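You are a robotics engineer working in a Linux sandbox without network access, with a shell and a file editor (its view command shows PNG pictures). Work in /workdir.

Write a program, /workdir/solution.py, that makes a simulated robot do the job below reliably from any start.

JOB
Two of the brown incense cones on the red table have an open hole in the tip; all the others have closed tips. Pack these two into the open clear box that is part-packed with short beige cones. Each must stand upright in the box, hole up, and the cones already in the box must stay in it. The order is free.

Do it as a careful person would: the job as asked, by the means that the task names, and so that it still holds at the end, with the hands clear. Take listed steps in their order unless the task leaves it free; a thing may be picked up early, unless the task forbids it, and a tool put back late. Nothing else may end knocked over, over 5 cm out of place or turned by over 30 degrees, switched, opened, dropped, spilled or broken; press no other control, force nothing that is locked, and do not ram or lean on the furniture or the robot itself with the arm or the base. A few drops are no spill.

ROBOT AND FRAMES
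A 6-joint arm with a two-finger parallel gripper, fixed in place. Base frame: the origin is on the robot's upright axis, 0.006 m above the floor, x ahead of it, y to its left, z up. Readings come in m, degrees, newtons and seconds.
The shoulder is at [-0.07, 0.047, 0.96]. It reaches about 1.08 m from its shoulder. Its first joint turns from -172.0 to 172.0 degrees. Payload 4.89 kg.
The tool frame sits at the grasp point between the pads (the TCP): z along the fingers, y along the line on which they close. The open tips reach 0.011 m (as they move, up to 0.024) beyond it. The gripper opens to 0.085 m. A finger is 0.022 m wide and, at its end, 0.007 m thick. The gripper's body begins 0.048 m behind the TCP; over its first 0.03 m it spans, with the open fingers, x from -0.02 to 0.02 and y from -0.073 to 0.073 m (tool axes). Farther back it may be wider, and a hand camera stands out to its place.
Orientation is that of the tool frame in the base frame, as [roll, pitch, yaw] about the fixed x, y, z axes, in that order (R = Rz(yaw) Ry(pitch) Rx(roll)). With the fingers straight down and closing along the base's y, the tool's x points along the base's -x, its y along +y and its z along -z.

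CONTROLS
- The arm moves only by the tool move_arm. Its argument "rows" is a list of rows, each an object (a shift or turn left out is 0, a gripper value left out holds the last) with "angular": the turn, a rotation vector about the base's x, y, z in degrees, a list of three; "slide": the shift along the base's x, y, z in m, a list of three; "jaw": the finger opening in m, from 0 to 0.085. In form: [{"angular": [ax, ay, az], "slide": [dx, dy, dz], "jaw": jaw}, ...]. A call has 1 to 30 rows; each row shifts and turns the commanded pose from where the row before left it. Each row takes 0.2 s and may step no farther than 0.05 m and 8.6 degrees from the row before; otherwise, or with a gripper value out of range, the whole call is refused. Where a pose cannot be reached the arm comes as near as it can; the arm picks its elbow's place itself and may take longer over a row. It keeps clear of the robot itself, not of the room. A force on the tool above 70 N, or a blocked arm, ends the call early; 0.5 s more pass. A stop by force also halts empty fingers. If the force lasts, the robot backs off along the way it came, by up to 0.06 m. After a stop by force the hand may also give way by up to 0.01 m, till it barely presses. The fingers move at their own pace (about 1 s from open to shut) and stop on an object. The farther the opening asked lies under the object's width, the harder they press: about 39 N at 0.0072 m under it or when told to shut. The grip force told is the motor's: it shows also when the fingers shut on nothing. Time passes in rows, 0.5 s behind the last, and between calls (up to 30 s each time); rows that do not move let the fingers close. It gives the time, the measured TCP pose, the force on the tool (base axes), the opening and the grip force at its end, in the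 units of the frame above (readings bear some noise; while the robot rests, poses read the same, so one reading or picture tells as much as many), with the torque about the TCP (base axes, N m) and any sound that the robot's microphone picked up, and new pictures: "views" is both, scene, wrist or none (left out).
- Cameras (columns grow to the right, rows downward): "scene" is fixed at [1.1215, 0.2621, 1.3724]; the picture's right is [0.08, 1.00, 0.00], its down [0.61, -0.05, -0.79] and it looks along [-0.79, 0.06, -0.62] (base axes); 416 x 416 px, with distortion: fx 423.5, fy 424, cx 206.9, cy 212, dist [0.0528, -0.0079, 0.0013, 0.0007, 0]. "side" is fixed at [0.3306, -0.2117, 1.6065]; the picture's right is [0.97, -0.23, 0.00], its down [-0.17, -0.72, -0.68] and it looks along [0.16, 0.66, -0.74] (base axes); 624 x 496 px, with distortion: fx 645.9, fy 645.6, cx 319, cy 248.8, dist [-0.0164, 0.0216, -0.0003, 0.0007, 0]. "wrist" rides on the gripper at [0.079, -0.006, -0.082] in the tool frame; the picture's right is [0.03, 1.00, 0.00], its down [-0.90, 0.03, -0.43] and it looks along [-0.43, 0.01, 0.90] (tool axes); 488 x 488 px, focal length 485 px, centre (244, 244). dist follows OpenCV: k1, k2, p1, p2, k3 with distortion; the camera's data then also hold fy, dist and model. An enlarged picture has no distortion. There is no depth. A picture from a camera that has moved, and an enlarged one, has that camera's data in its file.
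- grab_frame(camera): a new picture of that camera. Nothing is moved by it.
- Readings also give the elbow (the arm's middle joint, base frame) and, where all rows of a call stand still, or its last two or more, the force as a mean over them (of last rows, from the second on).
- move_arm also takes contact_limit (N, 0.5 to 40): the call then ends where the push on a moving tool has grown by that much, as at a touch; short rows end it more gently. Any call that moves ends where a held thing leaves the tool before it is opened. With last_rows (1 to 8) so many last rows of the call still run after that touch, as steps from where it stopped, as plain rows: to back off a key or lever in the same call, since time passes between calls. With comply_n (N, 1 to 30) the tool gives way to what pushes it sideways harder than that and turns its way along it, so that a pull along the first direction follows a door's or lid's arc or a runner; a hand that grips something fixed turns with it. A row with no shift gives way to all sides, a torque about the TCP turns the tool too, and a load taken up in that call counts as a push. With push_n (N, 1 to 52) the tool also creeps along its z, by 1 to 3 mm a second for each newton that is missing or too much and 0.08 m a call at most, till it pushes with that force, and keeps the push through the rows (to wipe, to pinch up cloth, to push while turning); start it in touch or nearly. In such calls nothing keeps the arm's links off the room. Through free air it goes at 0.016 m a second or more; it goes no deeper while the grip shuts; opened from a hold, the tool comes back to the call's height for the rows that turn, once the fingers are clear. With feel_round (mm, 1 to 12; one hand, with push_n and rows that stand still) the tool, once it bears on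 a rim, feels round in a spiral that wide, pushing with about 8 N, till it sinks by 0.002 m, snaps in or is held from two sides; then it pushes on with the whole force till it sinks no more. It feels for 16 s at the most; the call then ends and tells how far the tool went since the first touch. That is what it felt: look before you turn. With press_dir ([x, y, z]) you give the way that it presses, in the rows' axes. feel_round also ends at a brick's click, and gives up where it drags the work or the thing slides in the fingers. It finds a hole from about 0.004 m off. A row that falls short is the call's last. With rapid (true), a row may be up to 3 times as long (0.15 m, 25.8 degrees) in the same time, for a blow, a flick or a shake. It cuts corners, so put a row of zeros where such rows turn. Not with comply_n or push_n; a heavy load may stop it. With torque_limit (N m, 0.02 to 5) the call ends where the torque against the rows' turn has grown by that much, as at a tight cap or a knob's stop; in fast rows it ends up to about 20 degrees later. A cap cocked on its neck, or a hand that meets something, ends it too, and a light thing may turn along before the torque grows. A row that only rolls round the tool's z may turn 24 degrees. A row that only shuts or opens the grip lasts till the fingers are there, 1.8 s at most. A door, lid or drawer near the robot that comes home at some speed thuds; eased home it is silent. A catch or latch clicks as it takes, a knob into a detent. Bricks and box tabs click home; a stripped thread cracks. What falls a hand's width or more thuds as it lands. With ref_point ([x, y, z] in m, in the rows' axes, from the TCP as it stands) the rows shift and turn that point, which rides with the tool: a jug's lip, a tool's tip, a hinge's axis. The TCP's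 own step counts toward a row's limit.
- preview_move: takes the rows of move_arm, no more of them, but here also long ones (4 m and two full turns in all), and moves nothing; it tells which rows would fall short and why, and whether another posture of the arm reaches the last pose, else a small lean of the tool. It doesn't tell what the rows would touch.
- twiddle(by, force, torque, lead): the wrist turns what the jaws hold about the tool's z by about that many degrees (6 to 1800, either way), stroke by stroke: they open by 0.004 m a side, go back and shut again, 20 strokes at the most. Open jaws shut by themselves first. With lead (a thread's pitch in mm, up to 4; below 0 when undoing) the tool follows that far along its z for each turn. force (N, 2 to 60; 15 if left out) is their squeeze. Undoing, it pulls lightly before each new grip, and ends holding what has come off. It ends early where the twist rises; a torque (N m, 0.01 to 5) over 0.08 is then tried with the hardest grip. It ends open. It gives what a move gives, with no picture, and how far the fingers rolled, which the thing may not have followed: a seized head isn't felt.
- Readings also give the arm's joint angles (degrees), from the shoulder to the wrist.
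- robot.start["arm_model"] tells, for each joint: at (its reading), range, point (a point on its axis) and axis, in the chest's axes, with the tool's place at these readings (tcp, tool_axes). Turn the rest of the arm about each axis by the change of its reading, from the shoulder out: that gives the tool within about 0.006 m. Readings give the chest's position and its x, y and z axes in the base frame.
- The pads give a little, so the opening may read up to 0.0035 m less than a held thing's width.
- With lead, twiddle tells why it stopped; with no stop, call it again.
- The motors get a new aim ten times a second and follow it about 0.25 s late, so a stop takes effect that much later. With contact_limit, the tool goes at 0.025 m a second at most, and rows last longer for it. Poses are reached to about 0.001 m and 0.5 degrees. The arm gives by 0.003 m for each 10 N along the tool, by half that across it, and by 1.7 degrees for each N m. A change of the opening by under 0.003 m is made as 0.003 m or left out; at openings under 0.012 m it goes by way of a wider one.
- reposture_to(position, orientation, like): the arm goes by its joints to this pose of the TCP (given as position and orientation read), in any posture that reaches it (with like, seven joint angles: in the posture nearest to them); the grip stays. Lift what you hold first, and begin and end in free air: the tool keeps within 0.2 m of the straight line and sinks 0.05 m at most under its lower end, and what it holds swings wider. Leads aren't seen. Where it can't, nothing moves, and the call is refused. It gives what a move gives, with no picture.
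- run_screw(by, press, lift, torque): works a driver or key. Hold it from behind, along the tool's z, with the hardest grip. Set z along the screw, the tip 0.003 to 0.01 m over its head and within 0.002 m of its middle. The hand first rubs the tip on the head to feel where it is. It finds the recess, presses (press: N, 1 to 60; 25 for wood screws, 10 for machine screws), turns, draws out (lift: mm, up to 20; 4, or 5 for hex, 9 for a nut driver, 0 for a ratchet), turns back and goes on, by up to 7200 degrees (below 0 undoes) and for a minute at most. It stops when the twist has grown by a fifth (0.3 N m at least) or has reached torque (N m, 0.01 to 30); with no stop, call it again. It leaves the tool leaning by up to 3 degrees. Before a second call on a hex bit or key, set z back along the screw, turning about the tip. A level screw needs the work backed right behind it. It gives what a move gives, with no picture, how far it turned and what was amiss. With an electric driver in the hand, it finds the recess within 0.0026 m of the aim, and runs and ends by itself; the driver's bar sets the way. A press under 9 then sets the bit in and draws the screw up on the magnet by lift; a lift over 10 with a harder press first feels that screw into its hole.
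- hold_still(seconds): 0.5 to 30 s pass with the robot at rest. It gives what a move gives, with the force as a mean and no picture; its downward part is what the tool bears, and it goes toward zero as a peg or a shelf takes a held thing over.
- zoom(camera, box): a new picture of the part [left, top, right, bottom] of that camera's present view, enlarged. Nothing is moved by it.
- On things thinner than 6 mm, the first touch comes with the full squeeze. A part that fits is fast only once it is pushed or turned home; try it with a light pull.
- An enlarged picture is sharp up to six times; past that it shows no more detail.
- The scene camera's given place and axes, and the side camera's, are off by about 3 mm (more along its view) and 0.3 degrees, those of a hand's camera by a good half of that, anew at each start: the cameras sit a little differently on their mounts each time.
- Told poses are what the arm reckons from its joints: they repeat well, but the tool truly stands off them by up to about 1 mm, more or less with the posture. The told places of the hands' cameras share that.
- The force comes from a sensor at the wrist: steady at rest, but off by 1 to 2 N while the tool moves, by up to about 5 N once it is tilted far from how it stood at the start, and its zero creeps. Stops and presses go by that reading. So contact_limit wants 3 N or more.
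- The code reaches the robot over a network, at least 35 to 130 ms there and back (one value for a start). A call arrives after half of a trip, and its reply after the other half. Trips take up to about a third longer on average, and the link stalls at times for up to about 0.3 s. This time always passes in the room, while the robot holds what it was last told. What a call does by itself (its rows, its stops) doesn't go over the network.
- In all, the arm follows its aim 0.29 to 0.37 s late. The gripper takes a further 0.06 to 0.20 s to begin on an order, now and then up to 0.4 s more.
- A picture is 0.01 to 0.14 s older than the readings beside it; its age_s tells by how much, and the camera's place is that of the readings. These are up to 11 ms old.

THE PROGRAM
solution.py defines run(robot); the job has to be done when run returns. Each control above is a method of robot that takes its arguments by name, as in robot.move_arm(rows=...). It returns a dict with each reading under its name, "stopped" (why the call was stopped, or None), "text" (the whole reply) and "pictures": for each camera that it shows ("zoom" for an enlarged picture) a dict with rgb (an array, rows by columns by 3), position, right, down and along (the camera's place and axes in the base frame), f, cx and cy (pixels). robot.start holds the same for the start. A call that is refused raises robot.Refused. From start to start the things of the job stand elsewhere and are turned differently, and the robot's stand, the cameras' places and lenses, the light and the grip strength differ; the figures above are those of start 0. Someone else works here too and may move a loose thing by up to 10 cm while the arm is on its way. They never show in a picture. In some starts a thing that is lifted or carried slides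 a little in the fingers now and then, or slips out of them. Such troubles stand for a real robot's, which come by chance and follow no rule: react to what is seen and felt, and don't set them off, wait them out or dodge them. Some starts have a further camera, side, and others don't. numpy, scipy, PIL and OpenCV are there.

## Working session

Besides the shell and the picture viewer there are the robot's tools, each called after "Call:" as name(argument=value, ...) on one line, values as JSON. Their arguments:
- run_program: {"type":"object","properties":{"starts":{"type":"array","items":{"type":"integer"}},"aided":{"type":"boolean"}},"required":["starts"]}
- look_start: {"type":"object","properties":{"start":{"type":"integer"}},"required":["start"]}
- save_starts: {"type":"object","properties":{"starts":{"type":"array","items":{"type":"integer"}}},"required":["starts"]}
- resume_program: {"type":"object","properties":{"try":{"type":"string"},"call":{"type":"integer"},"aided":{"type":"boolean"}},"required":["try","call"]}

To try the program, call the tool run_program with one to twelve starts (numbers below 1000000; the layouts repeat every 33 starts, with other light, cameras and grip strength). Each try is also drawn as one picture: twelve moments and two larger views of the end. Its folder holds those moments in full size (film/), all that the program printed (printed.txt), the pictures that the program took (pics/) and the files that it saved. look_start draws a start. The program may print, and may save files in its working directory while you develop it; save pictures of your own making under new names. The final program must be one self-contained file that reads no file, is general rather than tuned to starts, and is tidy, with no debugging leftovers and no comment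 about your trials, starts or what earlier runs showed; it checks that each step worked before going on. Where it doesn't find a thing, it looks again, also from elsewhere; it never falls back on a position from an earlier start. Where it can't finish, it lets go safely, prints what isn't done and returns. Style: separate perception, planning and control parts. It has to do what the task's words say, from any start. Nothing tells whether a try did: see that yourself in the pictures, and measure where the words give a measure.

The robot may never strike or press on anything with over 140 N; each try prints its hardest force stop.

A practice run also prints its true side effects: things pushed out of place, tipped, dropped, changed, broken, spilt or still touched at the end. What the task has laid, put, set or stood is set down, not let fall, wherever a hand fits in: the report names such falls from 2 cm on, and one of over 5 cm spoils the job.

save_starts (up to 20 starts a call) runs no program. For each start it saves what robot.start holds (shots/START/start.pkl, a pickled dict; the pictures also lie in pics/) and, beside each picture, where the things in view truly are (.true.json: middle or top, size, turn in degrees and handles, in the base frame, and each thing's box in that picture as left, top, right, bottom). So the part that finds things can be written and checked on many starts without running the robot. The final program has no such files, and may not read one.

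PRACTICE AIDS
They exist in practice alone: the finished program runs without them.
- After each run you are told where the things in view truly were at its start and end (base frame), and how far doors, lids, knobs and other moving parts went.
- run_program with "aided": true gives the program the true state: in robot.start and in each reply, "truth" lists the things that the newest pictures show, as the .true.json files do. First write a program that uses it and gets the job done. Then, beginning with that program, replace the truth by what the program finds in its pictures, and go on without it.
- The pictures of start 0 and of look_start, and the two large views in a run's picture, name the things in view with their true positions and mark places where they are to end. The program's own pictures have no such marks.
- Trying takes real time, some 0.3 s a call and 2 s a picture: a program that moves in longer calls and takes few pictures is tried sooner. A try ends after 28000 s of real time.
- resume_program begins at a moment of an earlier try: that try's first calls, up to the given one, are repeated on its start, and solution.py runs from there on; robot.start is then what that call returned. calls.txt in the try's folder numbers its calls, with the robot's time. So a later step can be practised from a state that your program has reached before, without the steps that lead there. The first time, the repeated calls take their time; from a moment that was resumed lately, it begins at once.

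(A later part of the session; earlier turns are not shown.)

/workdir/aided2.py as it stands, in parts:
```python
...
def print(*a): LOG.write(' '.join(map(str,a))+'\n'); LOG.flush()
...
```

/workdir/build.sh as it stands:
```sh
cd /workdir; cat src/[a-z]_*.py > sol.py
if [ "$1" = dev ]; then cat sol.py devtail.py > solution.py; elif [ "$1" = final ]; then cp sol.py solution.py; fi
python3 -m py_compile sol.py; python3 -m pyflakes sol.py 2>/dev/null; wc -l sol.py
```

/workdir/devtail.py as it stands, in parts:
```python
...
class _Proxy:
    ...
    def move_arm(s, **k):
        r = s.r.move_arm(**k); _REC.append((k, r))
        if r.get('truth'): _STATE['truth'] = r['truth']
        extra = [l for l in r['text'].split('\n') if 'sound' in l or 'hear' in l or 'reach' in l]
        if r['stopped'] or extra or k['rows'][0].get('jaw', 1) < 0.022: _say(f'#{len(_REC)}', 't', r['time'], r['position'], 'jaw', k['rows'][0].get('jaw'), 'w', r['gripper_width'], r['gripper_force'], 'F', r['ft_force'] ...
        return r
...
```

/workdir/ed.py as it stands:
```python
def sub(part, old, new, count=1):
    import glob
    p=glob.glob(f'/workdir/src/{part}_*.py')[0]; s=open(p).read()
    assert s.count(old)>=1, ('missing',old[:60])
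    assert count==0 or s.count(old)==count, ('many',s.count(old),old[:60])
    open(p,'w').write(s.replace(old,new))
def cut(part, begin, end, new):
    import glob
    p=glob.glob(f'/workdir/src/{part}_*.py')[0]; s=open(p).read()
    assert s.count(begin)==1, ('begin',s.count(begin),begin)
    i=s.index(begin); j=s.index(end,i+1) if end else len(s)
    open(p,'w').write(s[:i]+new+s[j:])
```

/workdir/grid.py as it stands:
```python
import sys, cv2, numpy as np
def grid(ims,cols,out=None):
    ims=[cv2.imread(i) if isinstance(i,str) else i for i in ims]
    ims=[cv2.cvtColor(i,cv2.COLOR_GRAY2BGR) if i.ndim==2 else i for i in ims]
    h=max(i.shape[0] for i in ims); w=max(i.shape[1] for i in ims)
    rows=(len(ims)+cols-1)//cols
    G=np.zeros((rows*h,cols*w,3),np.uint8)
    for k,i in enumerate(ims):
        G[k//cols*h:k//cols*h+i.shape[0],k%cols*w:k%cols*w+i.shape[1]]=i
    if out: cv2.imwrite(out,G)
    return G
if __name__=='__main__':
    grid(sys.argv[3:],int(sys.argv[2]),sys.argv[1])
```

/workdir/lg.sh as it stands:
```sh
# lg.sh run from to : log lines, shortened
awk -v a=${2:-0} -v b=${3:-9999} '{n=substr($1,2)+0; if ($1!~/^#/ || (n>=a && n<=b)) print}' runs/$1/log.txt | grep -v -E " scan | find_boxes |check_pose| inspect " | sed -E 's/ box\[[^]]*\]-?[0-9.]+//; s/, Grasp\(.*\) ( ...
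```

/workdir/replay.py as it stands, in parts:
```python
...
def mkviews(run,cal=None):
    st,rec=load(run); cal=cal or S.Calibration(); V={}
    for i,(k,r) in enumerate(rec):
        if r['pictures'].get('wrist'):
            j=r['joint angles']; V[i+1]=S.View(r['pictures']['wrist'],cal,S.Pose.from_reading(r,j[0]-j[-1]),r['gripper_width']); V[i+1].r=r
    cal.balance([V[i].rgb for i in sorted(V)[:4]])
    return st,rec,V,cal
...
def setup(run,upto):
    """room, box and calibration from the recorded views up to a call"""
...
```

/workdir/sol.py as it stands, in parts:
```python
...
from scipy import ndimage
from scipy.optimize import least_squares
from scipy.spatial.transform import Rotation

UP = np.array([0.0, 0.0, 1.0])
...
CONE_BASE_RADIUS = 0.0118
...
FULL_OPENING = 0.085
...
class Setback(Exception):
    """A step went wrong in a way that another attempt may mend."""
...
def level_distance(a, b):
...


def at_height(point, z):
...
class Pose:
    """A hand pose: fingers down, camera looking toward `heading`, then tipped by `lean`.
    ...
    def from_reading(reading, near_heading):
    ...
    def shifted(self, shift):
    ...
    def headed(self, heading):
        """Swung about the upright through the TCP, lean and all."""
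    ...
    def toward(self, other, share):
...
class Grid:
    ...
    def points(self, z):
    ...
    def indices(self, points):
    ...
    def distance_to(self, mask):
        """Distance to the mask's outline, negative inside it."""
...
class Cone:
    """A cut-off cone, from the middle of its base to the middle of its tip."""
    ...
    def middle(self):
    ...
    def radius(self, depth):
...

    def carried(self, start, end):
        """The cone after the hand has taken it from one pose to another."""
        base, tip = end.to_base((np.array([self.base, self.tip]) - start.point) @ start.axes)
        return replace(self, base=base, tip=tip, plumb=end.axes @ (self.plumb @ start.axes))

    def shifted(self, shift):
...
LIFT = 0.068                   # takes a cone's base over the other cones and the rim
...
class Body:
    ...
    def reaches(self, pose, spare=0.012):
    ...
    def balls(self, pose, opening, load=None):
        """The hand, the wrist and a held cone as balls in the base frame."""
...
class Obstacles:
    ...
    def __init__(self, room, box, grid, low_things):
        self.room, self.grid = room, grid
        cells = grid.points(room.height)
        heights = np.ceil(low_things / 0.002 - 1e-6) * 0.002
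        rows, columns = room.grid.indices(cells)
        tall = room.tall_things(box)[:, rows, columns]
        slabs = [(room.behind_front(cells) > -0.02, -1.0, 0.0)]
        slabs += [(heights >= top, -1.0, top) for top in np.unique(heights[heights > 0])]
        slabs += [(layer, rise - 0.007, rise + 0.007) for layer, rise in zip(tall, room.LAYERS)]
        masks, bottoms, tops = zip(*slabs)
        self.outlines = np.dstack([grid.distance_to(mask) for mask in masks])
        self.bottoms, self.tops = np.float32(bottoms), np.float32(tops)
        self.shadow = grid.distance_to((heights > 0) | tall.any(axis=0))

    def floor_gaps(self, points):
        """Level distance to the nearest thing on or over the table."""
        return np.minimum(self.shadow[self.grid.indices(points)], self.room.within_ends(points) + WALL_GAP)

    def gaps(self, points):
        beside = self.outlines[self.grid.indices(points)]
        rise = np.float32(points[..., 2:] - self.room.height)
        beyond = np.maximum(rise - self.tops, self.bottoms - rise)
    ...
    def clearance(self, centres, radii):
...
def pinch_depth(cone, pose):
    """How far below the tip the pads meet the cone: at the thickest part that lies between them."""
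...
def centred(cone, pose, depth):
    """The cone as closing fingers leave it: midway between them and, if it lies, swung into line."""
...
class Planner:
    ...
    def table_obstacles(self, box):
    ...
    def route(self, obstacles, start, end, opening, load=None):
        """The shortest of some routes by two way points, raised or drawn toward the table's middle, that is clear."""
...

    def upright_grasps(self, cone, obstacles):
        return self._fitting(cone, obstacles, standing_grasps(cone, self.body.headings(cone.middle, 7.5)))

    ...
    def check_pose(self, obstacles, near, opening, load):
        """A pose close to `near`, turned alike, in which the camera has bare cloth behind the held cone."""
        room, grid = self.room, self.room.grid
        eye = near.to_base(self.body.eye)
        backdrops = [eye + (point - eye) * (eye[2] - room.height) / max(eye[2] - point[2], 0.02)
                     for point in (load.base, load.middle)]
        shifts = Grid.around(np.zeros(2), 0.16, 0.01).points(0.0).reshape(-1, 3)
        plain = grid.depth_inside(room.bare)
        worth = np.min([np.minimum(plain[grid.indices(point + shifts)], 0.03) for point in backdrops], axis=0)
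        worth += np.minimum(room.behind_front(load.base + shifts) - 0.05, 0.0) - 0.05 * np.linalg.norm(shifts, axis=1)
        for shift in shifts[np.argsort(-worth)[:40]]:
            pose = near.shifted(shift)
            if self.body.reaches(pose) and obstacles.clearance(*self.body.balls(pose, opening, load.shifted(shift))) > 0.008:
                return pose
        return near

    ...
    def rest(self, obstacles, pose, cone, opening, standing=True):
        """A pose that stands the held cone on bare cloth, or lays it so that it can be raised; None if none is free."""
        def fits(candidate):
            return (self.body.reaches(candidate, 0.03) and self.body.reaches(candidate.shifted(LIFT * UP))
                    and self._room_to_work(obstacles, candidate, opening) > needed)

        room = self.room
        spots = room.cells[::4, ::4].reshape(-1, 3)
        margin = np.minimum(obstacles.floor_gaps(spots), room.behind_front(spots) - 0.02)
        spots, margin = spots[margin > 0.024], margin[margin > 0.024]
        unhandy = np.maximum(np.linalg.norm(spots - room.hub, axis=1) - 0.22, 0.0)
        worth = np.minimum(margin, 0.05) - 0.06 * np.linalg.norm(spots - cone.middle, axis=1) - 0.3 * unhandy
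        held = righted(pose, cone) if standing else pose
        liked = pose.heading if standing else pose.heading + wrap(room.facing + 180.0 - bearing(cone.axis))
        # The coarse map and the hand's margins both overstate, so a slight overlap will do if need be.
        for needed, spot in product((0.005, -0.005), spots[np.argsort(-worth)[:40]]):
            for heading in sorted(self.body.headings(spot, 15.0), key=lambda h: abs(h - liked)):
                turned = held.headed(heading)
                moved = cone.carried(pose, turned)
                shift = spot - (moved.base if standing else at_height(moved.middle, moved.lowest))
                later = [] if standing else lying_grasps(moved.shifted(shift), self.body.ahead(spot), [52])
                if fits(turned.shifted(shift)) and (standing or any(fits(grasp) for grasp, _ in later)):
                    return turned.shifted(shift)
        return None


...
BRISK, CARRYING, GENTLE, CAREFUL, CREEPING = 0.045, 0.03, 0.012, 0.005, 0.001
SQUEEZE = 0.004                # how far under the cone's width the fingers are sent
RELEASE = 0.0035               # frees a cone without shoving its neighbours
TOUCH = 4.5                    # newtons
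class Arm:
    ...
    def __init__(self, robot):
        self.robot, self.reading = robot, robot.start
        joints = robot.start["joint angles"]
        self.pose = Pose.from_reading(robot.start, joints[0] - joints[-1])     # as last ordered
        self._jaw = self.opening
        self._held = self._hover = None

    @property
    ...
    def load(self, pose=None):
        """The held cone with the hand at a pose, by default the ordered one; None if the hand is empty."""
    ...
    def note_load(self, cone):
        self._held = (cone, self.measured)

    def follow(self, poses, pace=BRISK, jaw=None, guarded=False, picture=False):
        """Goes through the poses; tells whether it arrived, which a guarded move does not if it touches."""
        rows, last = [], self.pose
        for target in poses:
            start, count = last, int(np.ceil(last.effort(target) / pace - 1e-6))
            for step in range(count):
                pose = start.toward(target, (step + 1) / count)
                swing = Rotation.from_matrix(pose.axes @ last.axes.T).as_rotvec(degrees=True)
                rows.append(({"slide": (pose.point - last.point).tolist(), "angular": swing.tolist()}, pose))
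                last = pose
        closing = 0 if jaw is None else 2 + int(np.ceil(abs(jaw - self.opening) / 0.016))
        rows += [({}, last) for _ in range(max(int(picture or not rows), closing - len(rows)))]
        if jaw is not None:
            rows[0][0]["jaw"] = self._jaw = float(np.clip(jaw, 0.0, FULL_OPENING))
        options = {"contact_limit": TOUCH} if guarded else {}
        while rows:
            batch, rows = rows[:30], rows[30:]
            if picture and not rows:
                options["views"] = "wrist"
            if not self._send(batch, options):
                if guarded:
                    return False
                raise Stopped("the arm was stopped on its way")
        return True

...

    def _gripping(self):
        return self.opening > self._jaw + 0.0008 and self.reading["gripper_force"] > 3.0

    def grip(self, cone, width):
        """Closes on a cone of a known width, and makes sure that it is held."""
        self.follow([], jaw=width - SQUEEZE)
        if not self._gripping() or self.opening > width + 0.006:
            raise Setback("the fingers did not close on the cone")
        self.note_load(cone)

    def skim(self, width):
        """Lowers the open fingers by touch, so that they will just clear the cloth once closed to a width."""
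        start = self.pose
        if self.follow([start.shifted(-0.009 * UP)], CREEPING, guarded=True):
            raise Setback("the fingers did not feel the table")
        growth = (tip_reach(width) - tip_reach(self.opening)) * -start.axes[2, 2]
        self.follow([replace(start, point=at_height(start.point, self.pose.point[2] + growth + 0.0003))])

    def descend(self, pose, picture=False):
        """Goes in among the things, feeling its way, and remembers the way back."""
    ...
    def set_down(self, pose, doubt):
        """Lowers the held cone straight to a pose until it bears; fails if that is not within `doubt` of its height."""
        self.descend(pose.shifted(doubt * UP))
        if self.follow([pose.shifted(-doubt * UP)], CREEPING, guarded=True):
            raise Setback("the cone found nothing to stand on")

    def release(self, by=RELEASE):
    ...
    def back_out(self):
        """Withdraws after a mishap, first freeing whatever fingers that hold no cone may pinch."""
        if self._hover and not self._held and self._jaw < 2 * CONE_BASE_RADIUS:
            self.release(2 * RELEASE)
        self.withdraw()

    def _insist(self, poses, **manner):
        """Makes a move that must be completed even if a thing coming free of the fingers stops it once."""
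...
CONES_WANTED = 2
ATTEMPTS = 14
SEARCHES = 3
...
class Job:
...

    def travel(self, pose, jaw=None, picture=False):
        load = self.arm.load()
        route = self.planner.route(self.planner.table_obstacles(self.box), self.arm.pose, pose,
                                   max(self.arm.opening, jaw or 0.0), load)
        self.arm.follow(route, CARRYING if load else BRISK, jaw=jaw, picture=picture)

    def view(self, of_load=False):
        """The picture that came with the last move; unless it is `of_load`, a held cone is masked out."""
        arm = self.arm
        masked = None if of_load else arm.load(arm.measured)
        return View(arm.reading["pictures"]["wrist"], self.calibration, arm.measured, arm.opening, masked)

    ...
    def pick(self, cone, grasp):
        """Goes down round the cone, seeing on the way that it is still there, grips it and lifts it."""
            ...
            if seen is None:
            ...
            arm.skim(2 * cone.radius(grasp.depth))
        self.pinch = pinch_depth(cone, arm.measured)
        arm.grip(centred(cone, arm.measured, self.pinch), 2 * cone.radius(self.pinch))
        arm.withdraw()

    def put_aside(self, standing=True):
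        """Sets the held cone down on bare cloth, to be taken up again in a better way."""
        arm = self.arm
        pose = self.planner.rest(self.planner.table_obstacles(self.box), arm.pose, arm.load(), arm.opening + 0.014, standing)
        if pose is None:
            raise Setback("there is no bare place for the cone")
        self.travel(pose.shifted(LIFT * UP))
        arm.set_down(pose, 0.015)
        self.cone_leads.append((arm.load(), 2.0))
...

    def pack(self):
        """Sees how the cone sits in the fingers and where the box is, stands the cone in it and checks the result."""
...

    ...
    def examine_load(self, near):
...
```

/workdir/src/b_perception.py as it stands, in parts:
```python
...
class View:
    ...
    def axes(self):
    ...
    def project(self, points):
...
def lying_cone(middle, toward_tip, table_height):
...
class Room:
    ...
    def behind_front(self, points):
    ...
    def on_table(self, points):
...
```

View /workdir/my/g.png

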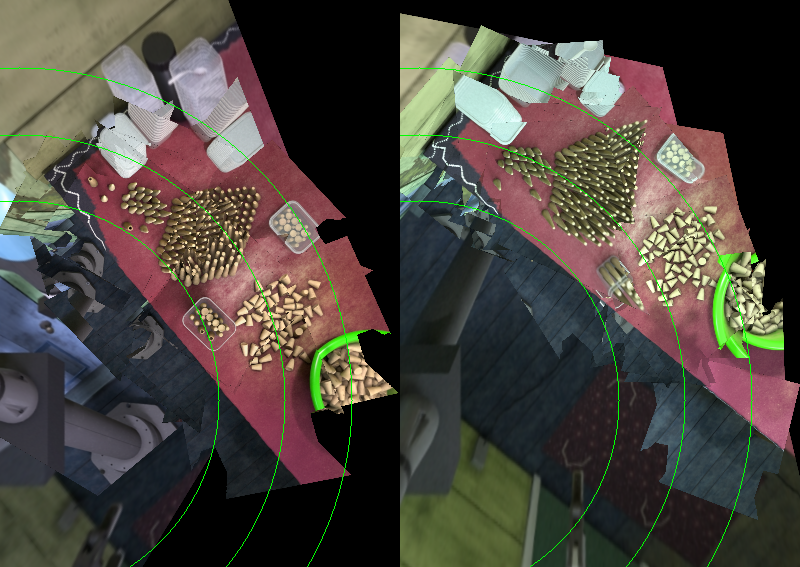

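```bash
cd /workdir && python3 - <<'E'
from ed import *
sub('d','''SQUEEZE = 0.004                # how far under the cone's width the fingers are sent
''','''LEAST_WIDTH = 0.010            # shut fingers that stand closer than this hold no cone
PAD_GIVE = 0.0009              # how much less than a held cone's width the opening reads
''')
sub('d','''        self._jaw = self.opening
        self._held = self._hover = None
''','''        self._shut = False
        self._held = self._held_width = self._hover = None
''')
sub('d','''        self._held = (cone, self.measured)
''','''        self._held, self._held_width = (cone, self.measured), self.opening
''')
sub('d','''            rows[0][0]["jaw"] = self._jaw = float(np.clip(jaw, 0.0, FULL_OPENING))
''','''            rows[0][0]["jaw"], self._shut = float(np.clip(jaw, 0.0, FULL_OPENING)), jaw == 0.0
''')
cut('d','    def _gripping(self):','    def skim','''    def _gripping(self):
        return self.opening > LEAST_WIDTH and self.reading["gripper_force"] > 5.0

    def grip(self, cone, depth):
        """Shuts the fingers on a cone about `depth` below its tip; returns the depth that their opening tells."""
        self._insist([], jaw=0.0)
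        if not self._gripping() or self.opening > 2 * cone.base_radius + 0.002:
            raise Setback("the fingers did not close on the cone")
        slide = depth - cone.depth_at((self.opening + PAD_GIVE) / 2)
        slide -= np.clip(slide, -0.003, 0.003)
        self.note_load(cone.shifted(-slide * cone.axis))
        return depth - slide

''')
sub('d','''        self.descend(pose.shifted(doubt * UP))
''','''        self.descend(pose.shifted(doubt * UP))
        if abs(self.opening - self._held_width) > 0.0007:
            raise Setback("the cone has slid in the fingers")
''')
sub('d','self._jaw < 2 * CONE_BASE_RADIUS:\n            self.release(2 * RELEASE)','self._shut:\n            self.release(2 * RELEASE)')
sub('a','''    def carried(self, start, end):''','''    def depth_at(self, radius):
        return float(np.interp(radius, [self.tip_radius, self.base_radius], [0.0, self.length]))

    def carried(self, start, end):''')
sub('e','''        self.pinch = pinch_depth(cone, arm.measured)
        arm.grip(centred(cone, arm.measured, self.pinch), 2 * cone.radius(self.pinch))
''','''        depth = pinch_depth(cone, arm.measured)
        self.pinch = arm.grip(centred(cone, arm.measured, depth), depth)
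''')
cut('e','    def put_aside','        self.travel(pose.shifted(LIFT * UP))\n        arm.set_down(pose, 0.015)','''    def put_aside(self, standing=True):
        """Sets the held cone down on bare cloth, to be taken up again in a better way."""
        arm = self.arm
        if standing:
            self.examine_load(self.choose_rest(standing).shifted(LIFT * UP))
        pose = self.choose_rest(standing)
''')
sub('e','''    def pack(self):''','''    def choose_rest(self, standing):
        arm, planner = self.arm, self.planner
        pose = planner.rest(planner.table_obstacles(self.box), arm.pose, arm.load(), arm.opening + 0.014, standing)
        if pose is None:
            raise Setback("there is no bare place for the cone")
        return pose

    def pack(self):''')
sub('e','''        if standing:
            self.examine_load(self.choose_rest(standing).shifted(LIFT * UP))
''','''        self.examine_load(self.choose_rest(standing).shifted(LIFT * UP))
''')
E
sed -i "s/k\['rows'\]\[0\].get('jaw', 1) < 0.022/k['rows'][0].get('jaw', 1) < 0.001/" devtail.py
sh build.sh dev
```

```text
1786 sol.py
```

Call:
run_program(starts=[10,8,26,7,20], aided=true)

```text
start 10: the program ran to its end; ended at 362 s after 147 calls; force stops 0; side effects: none; picture: runs/018_start10/film.png
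truly, at the start (base frame, m): dark hollow-tipped incense cone middle [0.37, 0.583, 0.782], turned -33.0 degrees; open box top [0.644, 0.376, 0.764], turned -50.0 degrees; dark hollow-tipped incense cone middle [0.455, 0.85, 0.785], turned 149.0 degrees; short incense cone middle [0.672, 0.343, 0.781], turned -50.0 degrees; short incense cone middle [0.658, 0.359, 0.781], turned -51.0 degrees; short incense cone middle [0.612, 0.378, 0.781], turned -50.0 degrees; short incense cone middle [0.675, 0.36, 0.781], turned -50.0 degrees; part-packed cone box middle [0.644, 0.376, 0.784], turned -50.0 degrees; short incense cone middle [0.661, 0.376, 0.781], turned -50.0 degrees; short incense cone middle [0.645, 0.377, 0.779], turned -50.0 degrees; short incense cone middle [0.689, 0.358, 0.781], turned -50.0 degrees; short incense cone middle [0.601, 0.395, 0.778], turned -50.0 degrees; short incense cone middle [0.648, 0.392, 0.778], turned -50.0 degrees; short incense cone middle [0.678, 0.376, 0.778], turned -50.0 degrees; short incense cone middle [0.635, 0.408, 0.785], turned -49.0 degrees; short incense cone middle [0.617, 0.41, 0.779], turned -50.0 degrees
truly, at the end (base frame, m): dark hollow-tipped incense cone middle [0.643, 0.337, 0.784], turned -12.0 degrees; open box top [0.644, 0.376, 0.764], turned -50.0 degrees; dark hollow-tipped incense cone middle [0.627, 0.358, 0.787], turned 11.0 degrees; short incense cone middle [0.635, 0.408, 0.785], turned -49.0 degrees; short incense cone middle [0.661, 0.376, 0.781], turned -50.0 degrees; short incense cone middle [0.648, 0.392, 0.778], turned -50.0 degrees; short incense cone middle [0.675, 0.36, 0.781], turned -50.0 degrees; short incense cone middle [0.651, 0.408, 0.78], turned -50.0 degrees; short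 incense cone middle [0.664, 0.392, 0.778], turned -50.0 degrees; part-packed cone box middle [0.644, 0.376, 0.784], turned -50.0 degrees; short incense cone middle [0.678, 0.376, 0.778], turned -50.0 degrees; short incense cone middle [0.636, 0.424, 0.781], turned -50.0 degrees; short incense cone middle [0.658, 0.359, 0.781], turned -51.0 degrees; short incense cone middle [0.645, 0.376, 0.779], turned -50.0 degrees; short incense cone middle [0.689, 0.358, 0.781], turned -50.0 degrees; short incense cone middle [0.63, 0.392, 0.778], turned -49.0 degrees
Setback: the cone is not where it was.
Setback: the cone has slipped out of the fingers.
Setback: the cone has slipped out of the fingers.
Setback: the cone has slipped out of the fingers.
Both hollow cones stand in the box, hole up.

start 8: the program ran to its end; ended at 407 s after 166 calls; force stops 0; side effects: none; picture: runs/018_start8/film.png
truly, at the start (base frame, m): dark hollow-tipped incense cone middle [0.341, 0.545, 0.785], turned 177.0 degrees; open box top [0.623, 0.234, 0.767], turned -44.0 degrees; dark hollow-tipped incense cone middle [0.282, 0.649, 0.788], turned 7.0 degrees; short incense cone middle [0.655, 0.204, 0.784], turned -44.0 degrees; short incense cone middle [0.591, 0.232, 0.783], turned -44.0 degrees; short incense cone middle [0.64, 0.219, 0.784], turned -44.0 degrees; short incense cone middle [0.656, 0.222, 0.783], turned -44.0 degrees; part-packed cone box middle [0.623, 0.234, 0.787], turned -44.0 degrees; short incense cone middle [0.641, 0.236, 0.783], turned -44.0 degrees; short incense cone middle [0.624, 0.235, 0.782], turned -43.0 degrees; short incense cone middle [0.578, 0.249, 0.781], turned -44.0 degrees; short incense cone middle [0.625, 0.251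, 0.781], turned -44.0 degrees; short incense cone middle [0.671, 0.221, 0.783], turned -44.0 degrees; short incense cone middle [0.608, 0.249, 0.781], turned -43.0 degrees; short incense cone middle [0.611, 0.265, 0.788], turned -43.0 degrees; short incense cone middle [0.73, 0.154, 0.772], turned -79.0 degrees
truly, at the end (base frame, m): dark hollow-tipped incense cone middle [0.628, 0.195, 0.787], turned -87.0 degrees; open box top [0.623, 0.234, 0.767], turned -44.0 degrees; dark hollow-tipped incense cone middle [0.605, 0.213, 0.79], turned -37.0 degrees; short incense cone middle [0.611, 0.265, 0.787], turned -42.0 degrees; short incense cone middle [0.61, 0.28, 0.784], turned -43.0 degrees; short incense cone middle [0.625, 0.251, 0.781], turned -44.0 degrees; short incense cone middle [0.626, 0.266, 0.783], turned -44.0 degrees; short incense cone middle [0.641, 0.236, 0.783], turned -44.0 degrees; short incense cone middle [0.593, 0.265, 0.781], turned -44.0 degrees; short incense cone middle [0.642, 0.252, 0.781], turned -44.0 degrees; mottled tan incense cone middle [0.631, 0.369, 0.786], turned -50.0 degrees; short incense cone middle [0.608, 0.249, 0.781], turned -43.0 degrees; part-packed cone box middle [0.623, 0.234, 0.787], turned -44.0 degrees; mottled tan incense cone middle [0.587, 0.355, 0.786], turned -50.0 degrees; mottled tan incense cone middle [0.61, 0.361, 0.781], turned -50.0 degrees; short incense cone middle [0.656, 0.222, 0.783], turned -44.0 degrees
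Setback: the cone is not where it was.
Setback: the cone has slipped out of the fingers.
Setback: the cone has slipped out of the fingers.
Setback: the cone has slipped out of the fingers.
Both hollow cones stand in the box, hole up.

start 26: the program ran to its end; ended at 222 s after 83 calls; force stops 0; side effects: cone dark tipped; picture: runs/018_start26/film.png
truly, at the start (base frame, m): dark hollow-tipped incense cone middle [0.574, 0.693, 0.786], turned 75.0 degrees; open box top [0.656, 0.255, 0.768], turned -56.0 degrees; dark hollow-tipped incense cone middle [0.563, 0.76, 0.789], turned -34.0 degrees; mottled tan incense cone middle [0.552, 0.386, 0.788], turned -49.0 degrees; mottled tan incense cone middle [0.518, 0.409, 0.782], turned -49.0 degrees; mottled tan incense cone middle [0.54, 0.406, 0.783], turned -49.0 degrees; mottled tan incense cone middle [0.563, 0.406, 0.788], turned -49.0 degrees; mottled tan incense cone middle [0.577, 0.388, 0.785], turned -49.0 degrees; mottled tan incense cone middle [0.591, 0.369, 0.784], turned -49.0 degrees; mottled tan incense cone middle [0.51, 0.429, 0.782], turned -49.0 degrees; mottled tan incense cone middle [0.599, 0.391, 0.787], turned -49.0 degrees; mottled tan incense cone middle [0.552, 0.425, 0.782], turned -49.0 degrees; mottled tan incense cone middle [0.532, 0.434, 0.782], turned -49.0 degrees; mottled tan incense cone middle [0.585, 0.409, 0.783], turned -49.0 degrees; mottled tan incense cone middle [0.615, 0.374, 0.788], turned -49.0 degrees; mottled tan incense cone middle [0.517, 0.451, 0.788], turned -49.0 degrees
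truly, at the end (base frame, m): dark hollow-tipped incense cone middle [0.657, 0.215, 0.788], turned 58.0 degrees; open box top [0.656, 0.255, 0.768], turned -56.0 degrees; dark hollow-tipped incense cone middle [0.451, 0.609, 0.789], turned -108.0 degrees; empty clear box middle [0.471, 0.827, 0.881], turned -48.0 degrees; clear box lid middle [0.39, 0.75, 0.819], turned -48.0 degrees; empty clear box middle [0.471, 0.827, 0.874], turned -48.0 degrees; clear box lid middle [0.391, 0.751, 0.815], turned -48.0 degrees; empty clear box middle [0.471, 0.827, 0.867], turned -48.0 degrees; clear box lid middle [0.391, 0.75, 0.811], turned -48.0 degrees; empty clear box middle [0.471, 0.827, 0.86], turned -48.0 degrees; clear box lid middle [0.39, 0.75, 0.807], turned -47.0 degrees; clear box lid middle [0.39, 0.751, 0.803], turned -48.0 degrees; empty clear box middle [0.471, 0.827, 0.853], turned -48.0 degrees; clear box lid middle [0.391, 0.751, 0.799], turned -48.0 degrees; empty clear box middle [0.471, 0.827, 0.846], turned -48.0 degrees; clear box lid middle [0.39, 0.75, 0.795], turned -48.0 degrees
Setback: the cone is not where it was.
Setback: the cone has slipped out of the fingers.
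Not done: 1 of 2 hollow cones are packed; there is no room to grasp what is left.

start 7: the program ran to its end; ended at 223 s after 88 calls; force stops 0; side effects: none; picture: runs/018_start7/film.png
truly, at the start (base frame, m): dark hollow-tipped incense cone middle [0.279, 0.63, 0.77], turned 10.0 degrees; open box top [0.635, 0.361, 0.752], turned -43.0 degrees; dark hollow-tipped incense cone middle [0.476, 0.867, 0.773], turned -145.0 degrees; pale slim incense cone middle [0.274, 0.731, 0.768], turned -63.0 degrees; pale slim incense cone middle [0.306, 0.685, 0.771], turned -42.0 degrees; pale slim incense cone middle [0.327, 0.666, 0.768], turned -42.0 degrees; pale slim incense cone middle [0.328, 0.689, 0.768], turned -42.0 degrees; pale slim incense cone middle [0.36, 0.594, 0.769], turned -33.0 degrees; pale slim incense cone middle [0.346, 0.677, 0.768], turned -42.0 degrees; pale slim incense cone middle [0.345, 0.703, 0.768], turned -42.0 degrees; clear box lid middle [0.305, 0.818, 0.803], turned -42.0 degrees; clear box lid middle [0.305, 0.818, 0.799], turned -41.0 degrees; pale slim incense cone middle [0.341, 0.725, 0.768], turned -42.0 degrees; pale slim incense cone middle [0.367, 0.676, 0.768], turned -42.0 degrees; pale slim incense cone middle [0.374, 0.656, 0.769], turned -42.0 degrees; clear box lid middle [0.305, 0.818, 0.795], turned -41.0 degrees
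truly, at the end (base frame, m): dark hollow-tipped incense cone middle [0.64, 0.319, 0.772], turned 1.0 degrees; open box top [0.634, 0.359, 0.752], turned -43.0 degrees; dark hollow-tipped incense cone middle [0.616, 0.338, 0.775], turned -154.0 degrees; short incense cone middle [0.621, 0.39, 0.773], turned -42.0 degrees; short incense cone middle [0.636, 0.376, 0.767], turned -43.0 degrees; short incense cone middle [0.651, 0.361, 0.769], turned -43.0 degrees; short incense cone middle [0.637, 0.391, 0.768], turned -43.0 degrees; short incense cone middle [0.62, 0.405, 0.769], turned -42.0 degrees; short incense cone middle [0.652, 0.377, 0.767], turned -43.0 degrees; short incense cone middle [0.667, 0.347, 0.769], turned -43.0 degrees; part-packed cone box middle [0.634, 0.359, 0.773], turned -43.0 degrees; short incense cone middle [0.603, 0.389, 0.767], turned -43.0 degrees; short incense cone middle [0.618, 0.373, 0.766], turned -42.0 degrees; short incense cone middle [0.635, 0.36, 0.768], turned -42.0 degrees; short incense cone middle [0.668, 0.363, 0.766], turned -43.0 degrees; short incense cone middle [0.651, 0.344, 0.769], turned -43.0 degrees
Setback: the cone is not where it was.
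Setback: the cone has slid in the fingers.
Both hollow cones stand in the box, hole up.

start 20: the program ran to its end; ended at 590 s after 255 calls; force stops 0; side effects: cone dark tipped; picture: runs/018_start20/film.png
truly, at the start (base frame, m): dark hollow-tipped incense cone middle [0.205, 0.578, 0.786], turned 140.0 degrees; open box top [0.598, 0.337, 0.768], turned -28.0 degrees; dark hollow-tipped incense cone middle [0.311, 0.509, 0.789], turned 171.0 degrees; mottled tan incense cone middle [0.399, 0.428, 0.782], turned -22.0 degrees; mottled tan incense cone middle [0.377, 0.497, 0.782], turned -89.0 degrees; mottled tan incense cone middle [0.43, 0.511, 0.787], turned -40.0 degrees; mottled tan incense cone middle [0.413, 0.526, 0.782], turned -40.0 degrees; pale slim incense cone middle [0.352, 0.567, 0.784], turned -53.0 degrees; mottled tan incense cone middle [0.46, 0.471, 0.782], turned -40.0 degrees; mottled tan incense cone middle [0.448, 0.497, 0.782], turned -40.0 degrees; mottled tan incense cone middle [0.406, 0.554, 0.782], turned -59.0 degrees; mottled tan incense cone middle [0.474, 0.453, 0.787], turned -40.0 degrees; mottled tan incense cone middle [0.434, 0.535, 0.782], turned -40.0 degrees; mottled tan incense cone middle [0.45, 0.52, 0.782], turned -40.0 degrees; mottled tan incense cone middle [0.469, 0.491, 0.782], turned -40.0 degrees; mottled tan incense cone middle [0.483, 0.475, 0.787], turned -40.0 degrees
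truly, at the end (base frame, m): dark hollow-tipped incense cone middle [0.202, 0.569, 0.777], turned 102.0 degrees; open box top [0.598, 0.337, 0.768], turned -28.0 degrees; dark hollow-tipped incense cone middle [0.311, 0.509, 0.789], turned 171.0 degrees; pale slim incense cone middle [0.285, 0.636, 0.784], turned -40.0 degrees; pale slim incense cone middle [0.264, 0.654, 0.786], turned -40.0 degrees; pale slim incense cone middle [0.31, 0.627, 0.784], turned -40.0 degrees; pale slim incense cone middle [0.285, 0.659, 0.784], turned -40.0 degrees; pale slim incense cone middle [0.303, 0.647, 0.784], turned -40.0 degrees; pale slim incense cone middle [0.332, 0.628, 0.784], turned -40.0 degrees; pale slim incense cone middle [0.352, 0.567, 0.784], turned -53.0 degrees; pale slim incense cone middle [0.324, 0.648, 0.784], turned -40.0 degrees; pale slim incense cone middle [0.28, 0.68, 0.784], turned -40.0 degrees; pale slim incense cone middle [0.302, 0.674, 0.784], turned -40.0 degrees; pale slim incense cone middle [0.323, 0.669, 0.784], turned -40.0 degrees; pale slim incense cone middle [0.364, 0.607, 0.785], turned -40.0 degrees; pale slim incense cone middle [0.357, 0.627, 0.787], turned -40.0 degrees
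Setback: the cone is not where it was.
Setback: the cone has slipped out of the fingers.
Setback: the cone has slipped out of the fingers.
Setback: the cone has slipped out of the fingers.
Setback: the cone has slipped out of the fingers.
Setback: the cone has slipped out of the fingers.
Setback: the cone has slipped out of the fingers.
Setback: the cone has slipped out of the fingers.
Setback: the cone has slipped out of the fingers.
Setback: the cone has slipped out of the fingers.
Setback: the cone has slipped out of the fingers.
Not done: 0 of 2 hollow cones are packed; too many attempts went wrong.
```

```bash
cd /workdir && cat > gl.py <<'E'
"""one line per grip: grasp, width, outcome"""
import pickle,sys,numpy as np, sol as S
for run in sys.argv[1:]:
    st,rec=pickle.load(open(f'runs/{run}/rec.pkl','rb')); print(run); held=None
    def true(i,p):
        for k,r in rec[i:]:
            T=[t for t in r.get('truth') or [] if 'hollow' in t['name']] if r['pictures'] else []
            T=[t for t in T if S.level_distance(t['centre'],p)<.16]
            if T:
                t=min(T,key=lambda t:S.level_distance(t['centre'],p)); return f"{np.round(np.array(t['centre'])*1e3).astype(int).tolist()}t{t['tilt']}".replace(' ','')
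    for i,(k,r) in enumerate(rec):
        j=k['rows'][0].get('jaw'); P=S.Pose.from_reading(r,0.)
        if j==0.0 and not held: held=[f"#{i+1} {true(i-3,P.point)} lean{np.linalg.norm(P.lean):.0f} F{r['gripper_force']:.0f} w",r['time'],P.point]
        if held:
            if j: print(' ',held[0],'released'); held=None; continue
            held[0]+=f" {r['gripper_width']*1e3:.1f}"
            if r['gripper_width']<.01: print(' ',held[0],f"LOST #{i+1} at {np.round((P.point-held[2])*1e3).astype(int).tolist()}".replace(', ',','),(r['stopped'] or '')[11:17],'->',true(i+1,P.point)); held=None
E
python3 gl.py 018_start10 018_start8 018_start26 018_start7 018_start20
```

```text
018_start10
  #33 [283,599,782]t0 lean0 F36 w 16.8 16.8 0.0 LOST #35 at [158,-72,69] row 7: -> [375,556,782]t0
  #46 [375,556,782]t0 lean0 F36 w 16.4 16.4 16.0 16.0 16.0 16.0 released
  #63 [455,850,785]t0 lean12 F36 w 14.5 0.0 LOST #64 at [0,-1,61] row 6: -> [410,854,771]t98
  #80 [410,854,771]t98 lean42 F36 w 23.1 23.1 22.9 22.9 22.9 22.9 22.9 released
  #101 [345,590,771]t97 lean47 F35 w 16.8 0.0 LOST #102 at [-1,2,69] row 6: -> [365,552,771]t98
  #117 [365,552,771]t98 lean52 F36 w 16.8 16.8 16.8 16.8 16.8 16.8 16.8 released
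  #135 [330,622,785]t0 lean0 F36 w 14.5 14.5 12.0 12.0 12.0 12.0 released
018_start8
  #36 [266,569,785]t0 lean0 F35 w 16.5 16.5 0.0 LOST #38 at [115,-115,68] row 12 -> [322,462,776]t93
  #51 [322,462,776]t93 lean52 F35 w 18.7 18.7 18.7 18.7 18.7 18.7 17.5 released
  #69 [411,450,785]t0 lean0 F35 w 16.8 0.0 LOST #70 at [0,0,68] row 6: -> [380,498,776]t93
  #85 [380,498,776]t93 lean16 F35 w 19.5 19.5 0.0 LOST #87 at [42,-71,70] row 30 -> [460,448,773]t100
  #100 [460,448,773]t100 lean24 F35 w 22.0 22.0 22.0 22.0 22.0 22.0 released
  #119 [363,500,773]t100 lean52 F35 w 18.7 18.7 18.5 18.5 18.5 18.5 18.5 released
  #137 [411,448,785]t0 lean0 F35 w 16.8 16.8 16.5 16.5 16.5 16.0 released
  #154 [282,649,788]t0 lean0 F35 w 14.7 14.7 14.7 14.7 14.7 14.7 released
018_start26
  #22 [574,693,786]t0 lean0 F20 w 16.8 16.8 16.8 16.8 16.8 16.8 released
  #49 [493,708,789]t0 lean12 F20 w 14.3 14.3 0.0 LOST #51 at [-45,-177,67] row 7: -> [451,609,789]t93
018_start7
  #38 [308,569,770]t0 lean0 F33 w 16.7 16.7 16.7 16.7 16.7 16.7 released
  #55 [476,867,773]t0 lean40 F32 w 14.9 14.9 14.9 14.0 14.0 14.0 14.0 14.0 14.0 14.0 released
  #76 [388,527,773]t0 lean0 F33 w 14.3 14.3 14.3 14.3 14.3 14.3 released
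018_start20
  #34 [173,625,786]t0 lean0 F29 w 16.8 0.0 LOST #35 at [0,-1,55] row 5: -> [200,598,774]t100
  #50 [200,598,774]t100 lean52 F29 w 18.4 0.0 LOST #51 at [0,1,57] row 5: -> [236,610,777]t93
  #66 [236,610,777]t93 lean52 F30 w 18.8 18.8 18.8 18.8 0.0 LOST #70 at [33,-49,81] row 3: -> [269,516,786]t0
  #85 [269,516,786]t0 lean0 F29 w 17.2 0.0 LOST #86 at [0,0,49] row 5: -> [264,552,775]t97
  #105 [264,552,775]t97 lean0 F30 w 20.0 20.0 18.4 18.4 18.4 18.4 18.4 released
  #125 [478,396,775]t97 lean52 F30 w 19.6 19.6 19.6 19.6 19.6 0.0 LOST #130 at [-247,215,49] row 7: -> [231,570,786]t0
  #143 [231,570,786]t0 lean0 F30 w 17.2 0.0 LOST #144 at [0,0,64] row 6: -> [263,543,777]t93
  #163 [263,543,777]t93 lean0 F30 w 20.0 20.0 20.0 19.6 19.6 19.6 released
  #182 [173,665,777]t93 lean52 F29 w 19.6 0.0 LOST #183 at [-1,-1,59] row 6: -> [164,664,777]t93
  #198 [164,664,777]t93 lean52 F29 w 20.0 0.0 LOST #199 at [-3,-2,64] row 6: -> [129,677,773]t102
  #214 [129,677,773]t102 lean52 F30 w 18.4 18.4 18.4 18.4 18.4 18.4 18.4 released
  #232 [285,570,786]t0 lean0 F30 w 17.6 0.0 LOST #233 at [1,0,58] row 6: -> [245,564,777]t93
  #252 [245,564,777]t93 lean52 F29 w 18.8 0.0 LOST #253 at [1,0,68] row 6: -> None
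```

```bash
cd /workdir && sh lg.sh 018_start26 50 999 200 | grep -v -- "-> \[\] " | sed -E 's/ \[657,215,788\]t0//' | head -20; python3 - <<'E'
from replay import *
st,rec,V,cal=mkviews('018_start26'); c=S.lying_cone(np.array([.451,.609,0]),0.,.78); ims=[];ks=[]
for i,v in V.items():
    p=v.project(c.middle)
    if (p>50).all() and (p<438).all() and v.r['gripper_width']>.08:
        h=.06*v.focal[0]/((c.middle-v.origin)@v.axes[2]); k=280/(2*h); M=np.array([[k,0,140-k*p[0]],[0,k,140-k*p[1]]])
        ims.append(cv2.warpAffine(v.r['pictures']['wrist']['rgb'][...,::-1].copy(),M,(280,280),flags=cv2.INTER_CUBIC)); ks.append(i)
sel=[j for j,k in enumerate(ks) if k<50][-2:]+[j for j,k in enumerate(ks) if k>50][:6]; print(ks,[ks[j] for j in sel])
grid([ims[j] for j in sel],4,'my/g.png')
E
```

```text
#50 slot -> [Pose([638,242,826] h=-146 tilt=-12/-0),-0.0003] 
#50 rest -> Pose([447,490,824] h=100 tilt=-12/-0) 
#51 t 132.7 [0.4496,0.5285,0.8925] jaw None w 0.0 16.1 F [-0.3,0.7,-0.3] row 7: the held thing left the tool; the commande []
#53 find_lying_cones -> [[Cone(b=[574.1,631.0,777.6] d=[32.9,27.6,-5.6] r=11.8/6.2),0.5307],[Cone(b=[491.6,560.5,777.6] d=[32.9,27.6,-5.6] r=11.8/6.2),0.3636]] 
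#53 recover [the cone has slipped out of the fingers] -> None 
#54 find_lying_cones -> [[Cone(b=[414.0,632.2,777.6] d=[14.7,-40.4,-5.6] r=11.8/6.2),0.4604]] 
#55 find_lying_cones -> [[Cone(b=[647.9,213.1,777.6] d=[42.3,7.5,-5.6] r=11.8/6.2),0.4716]] 
#57 find_lying_cones -> [[Cone(b=[448.9,640.7,777.6] d=[21.5,-37.2,-5.6] r=11.8/6.2),0.3590]] 
#58 find_lying_cones -> [[Cone(b=[486.2,645.0,777.6] d=[-14.7,-40.4,-5.6] r=11.8/6.2),0.3717]] 
#59 find_lying_cones -> [[Cone(b=[662.0,203.2,777.6] d=[-14.7,40.4,-5.6] r=11.8/6.2),0.4825],[Cone(b=[762.6,273.2,777.6] d=[-32.9,-27.6,-5.6] r=11.8/6.2),0.3850]] 
#60 find_lying_cones -> [[Cone(b=[645.7,213.3,777.6] d=[42.3,7.5,-5.6] r=11.8/6.2),0.5525]] 
#61 find_lying_cones -> [[Cone(b=[958.2,228.7,777.6] d=[42.3,-7.5,-5.6] r=11.8/6.2),0.4288],[Cone(b=[925.4,96.9,777.6] d=[0.0,43.0,-5.6] r=11.8/6.2),0.4288],[Cone(b=[979.2,222.7,777.6] d=[42.3,-7.5,-5
#62 find_lying_cones -> [[Cone(b=[914.9,67.2,777.6] d=[-14.7,40.4,-5.6] r=11.8/6.2),0.4594],[Cone(b=[940.6,136.6,777.6] d=[-32.9,27.6,-5.6] r=11.8/6.2),0.4515],[Cone(b=[783.2,148.1,777.6] d=[14.7,-40.
#64 find_lying_cones -> [[Cone(b=[461.2,623.3,777.6] d=[-27.6,32.9,-5.6] r=11.8/6.2),0.3683]] 
#65 find_lying_cones -> [[Cone(b=[461.1,618.6,777.6] d=[-21.5,37.2,-5.6] r=11.8/6.2),0.4614],[Cone(b=[455.0,631.9,777.6] d=[14.7,-40.4,-5.6] r=11.8/6.2),0.4380]] 
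#66 find_lying_cones -> [[Cone(b=[470.3,634.0,777.6] d=[21.5,-37.2,-5.6] r=11.8/6.2),0.5175],[Cone(b=[483.8,599.5,777.6] d=[21.5,-37.2,-5.6] r=11.8/6.2),0.4557],[Cone(b=[556.7,442.8,777.6] d=[-40.4,-1
#70 lying_cone -> None TRUE [451,609,789]t93
#74 lying_cone -> None TRUE [451,609,789]t93
#78 lying_cone -> Cone(b=[457.4,616.6,780.1] d=[-21.6,34.1,-14.2] r=13.1/8.7) TRUE [451,609,789]t93
END 221.9 [451,609,789]t93
[9, 13, 41, 42, 43, 44, 53, 67, 68, 69, 70, 71, 72, 73, 74, 75, 76, 77, 78, 79, 80, 81, 83] [43, 44, 53, 67, 68, 69, 70, 71]
```

View /workdir/my/g.png

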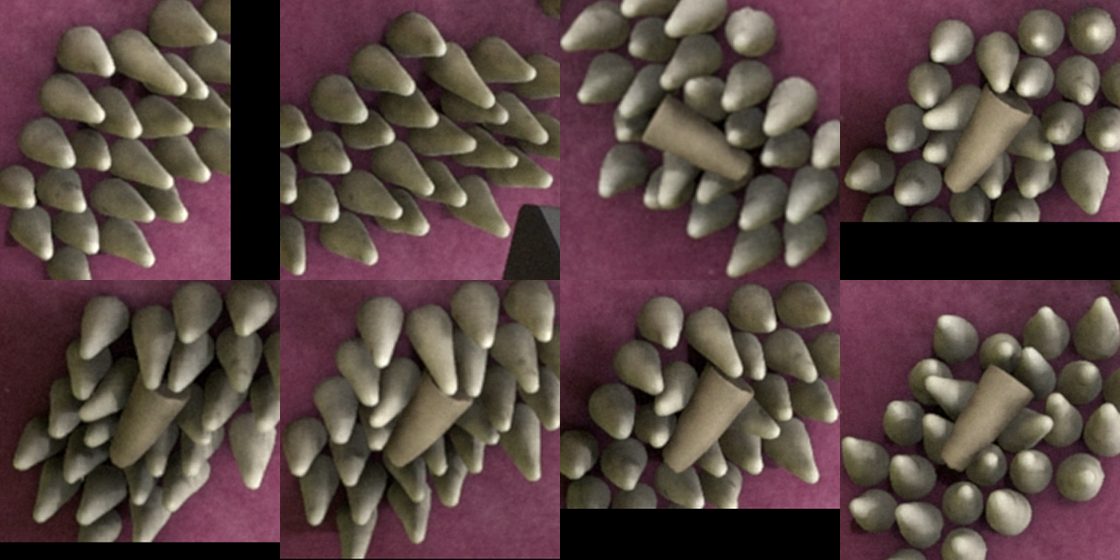

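```bash
cd /workdir && python3 - <<'E'
from ed import *
sub('c','''        self.shadow = grid.distance_to((heights > 0) | tall.any(axis=0))
''','''        self.shadow = grid.distance_to((heights > 0) | tall.any(axis=0))
        self.from_tall = grid.distance_to(tall[room.LAYERS > 0.09].any(axis=0))

    @cached_property
    def fall_harm(self):
        """For each cell, how badly a fall there is likely to end: among other things or, worse, off the table."""
        harm = np.where(self.room.on_table(self.grid.points(0.0)), 0.6 * (self.shadow < 0), 1.0)
        return cv2.GaussianBlur(np.float32(harm), (0, 0), 0.03 / self.grid.cell)
''')
sub('c','''    def upright_grasps(self''','''    def carrying_route(self, obstacles, start, end, opening, load):
        """A route that keeps the held cone over bare cloth as far as it can."""
        grid, ends = obstacles.grid, np.array([load.middle, load.carried(start, end).middle])
        spots = self.room.cells[::7, ::7].reshape(-1, 3)
        between = np.linalg.norm(spots[:, None] - ends, axis=2).sum(axis=1) < level_distance(*ends) + 0.3
        spots = np.vstack([ends, spots[between & (obstacles.floor_gaps(spots) > 0) & self.room.on_table(spots)]])
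        toll = 0.08 + obstacles.fall_harm + (obstacles.from_tall < 0.08)
        legs = (spots - spots[:, None]) * [1.0, 1.0, 0.0]
        lengths = np.linalg.norm(legs, axis=2)
        tolls = np.mean([toll[grid.indices(spots[:, None] + share * legs)] for share in np.linspace(0, 1, 24)], axis=0)
        onward = dijkstra(lengths * tolls + 0.004, indices=1, return_predecessors=True)[1]
        chain = [0]
        while chain[-1] != 1:
            chain.append(onward[chain[-1]])
        covered = np.cumsum(lengths[chain[:-1], chain[1:]])
        stops = [start]
        for spot, share in zip(spots[chain[1:-1]], covered / (covered[-1] + 1e-9)):
            pose = start.toward(end, share)
            pose = pose.shifted(at_height(spot - load.carried(start, pose).middle, 0.0))
            room = obstacles.clearance(*self.body.balls(pose, opening, load.carried(start, pose)))
            if self.body.reaches(pose) and room > 0.008:
                stops.append(pose)
        try:
            return [pose for first, second in zip(stops, stops[1:] + [end])
                    for pose in self.route(obstacles, first, second, opening, load.carried(start, first))]
        except Setback:
            return self.route(obstacles, start, end, opening, load)

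    def upright_grasps(self''')
sub('a','from scipy.optimize import least_squares\n','from scipy.optimize import least_squares\nfrom scipy.sparse.csgraph import dijkstra\n')
cut('e','''        load = self.arm.load()
        route''','    def view(','''        arm, planner = self.arm, self.planner
        obstacles = planner.table_obstacles(self.box)
        if arm.load():
            arm.follow(planner.carrying_route(obstacles, arm.pose, pose, arm.opening, arm.load()), CARRYING, picture=picture)
        else:
            arm.follow(planner.route(obstacles, arm.pose, pose, arm.opening), picture=picture)

''')
sub('e','def travel(self, pose, jaw=None, picture=False)','def travel(self, pose, picture=False)')
sub('e','ATTEMPTS = 14','ATTEMPTS = 60')
sub('c','''        worth = np.minimum(margin, 0.05) - 0.06 * np.linalg.norm(spots - cone.middle, axis=1) - 0.3 * unhandy
''','''        worth = (0.3 * np.minimum(margin, 0.05) - 0.15 * obstacles.fall_harm[room.grid.indices(spots)]
                 - 0.06 * np.linalg.norm(spots - cone.middle, axis=1) - 0.3 * unhandy)
''')
sub('c','''        worth += np.minimum(room.behind_front(load.base + shifts) - 0.05, 0.0) - 0.05 * np.linalg.norm(shifts, axis=1)
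''','''        worth += np.minimum(room.behind_front(load.base + shifts) - 0.06, 0.0) - 0.08 * np.linalg.norm(shifts, axis=1)
''')
E
sh build.sh dev; cat > t.py <<'E'
from replay import *
import time
ims=[]
for run,upto,a,b in (('018_start26',48,50,[.638,.242,.894]),('014_start13',21,23,[.639,.328,.88]),('018_start20',33,34,[.61,.30,.885])):
    st,rec,V,box,room,P=setup(run,upto); ob=P.table_obstacles(box)
    r=rec[a-1][1]; j=r['joint angles']; A=S.Pose.from_reading(r,j[0]-j[-1]); A=S.replace(A,point=S.at_height(A.point,b[2])); B=A.headed(35.); B=S.replace(B,point=np.array(b))
    tip=A.point+.012*A.axes[:,2]; load=S.Cone(tip-.043*S.UP,tip)
    t=time.process_time(); R=P.carrying_route(ob,A,B,.015,load); print(time.process_time()-t,[np.round(p.point*1e3).tolist() for p in R])
    im=cv2.resize(cv2.applyColorMap((ob.fall_harm*200+50*(ob.shadow<0)).astype('u1'),cv2.COLORMAP_VIRIDIS),None,fx=2,fy=2,interpolation=0)
    pts=np.array([(load.carried(A,p).middle[:2]-room.grid.low)/.002 for p in [A]+R]).astype(int); cv2.polylines(im,[pts],False,(0,0,255),2)
    c=((np.array([.1,.15])-room.grid.low)/.002).astype(int); ims.append(im[c[1]:c[1]+400,c[0]:c[0]+350][::-1])
grid(ims,3,'my/g.png')
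E
python3 t.py
```

```text
1825 sol.py
0.048751579999999795 [[510.0, 660.0, 894.0], [453.0, 409.0, 894.0], [638.0, 242.0, 894.0]]
0.05933727000000033 [[410.0, 557.0, 880.0], [409.0, 501.0, 880.0], [577.0, 333.0, 880.0], [639.0, 328.0, 880.0]]
0.06284290999999964 [[268.0, 578.0, 885.0], [548.0, 298.0, 885.0], [610.0, 300.0, 885.0]]
```

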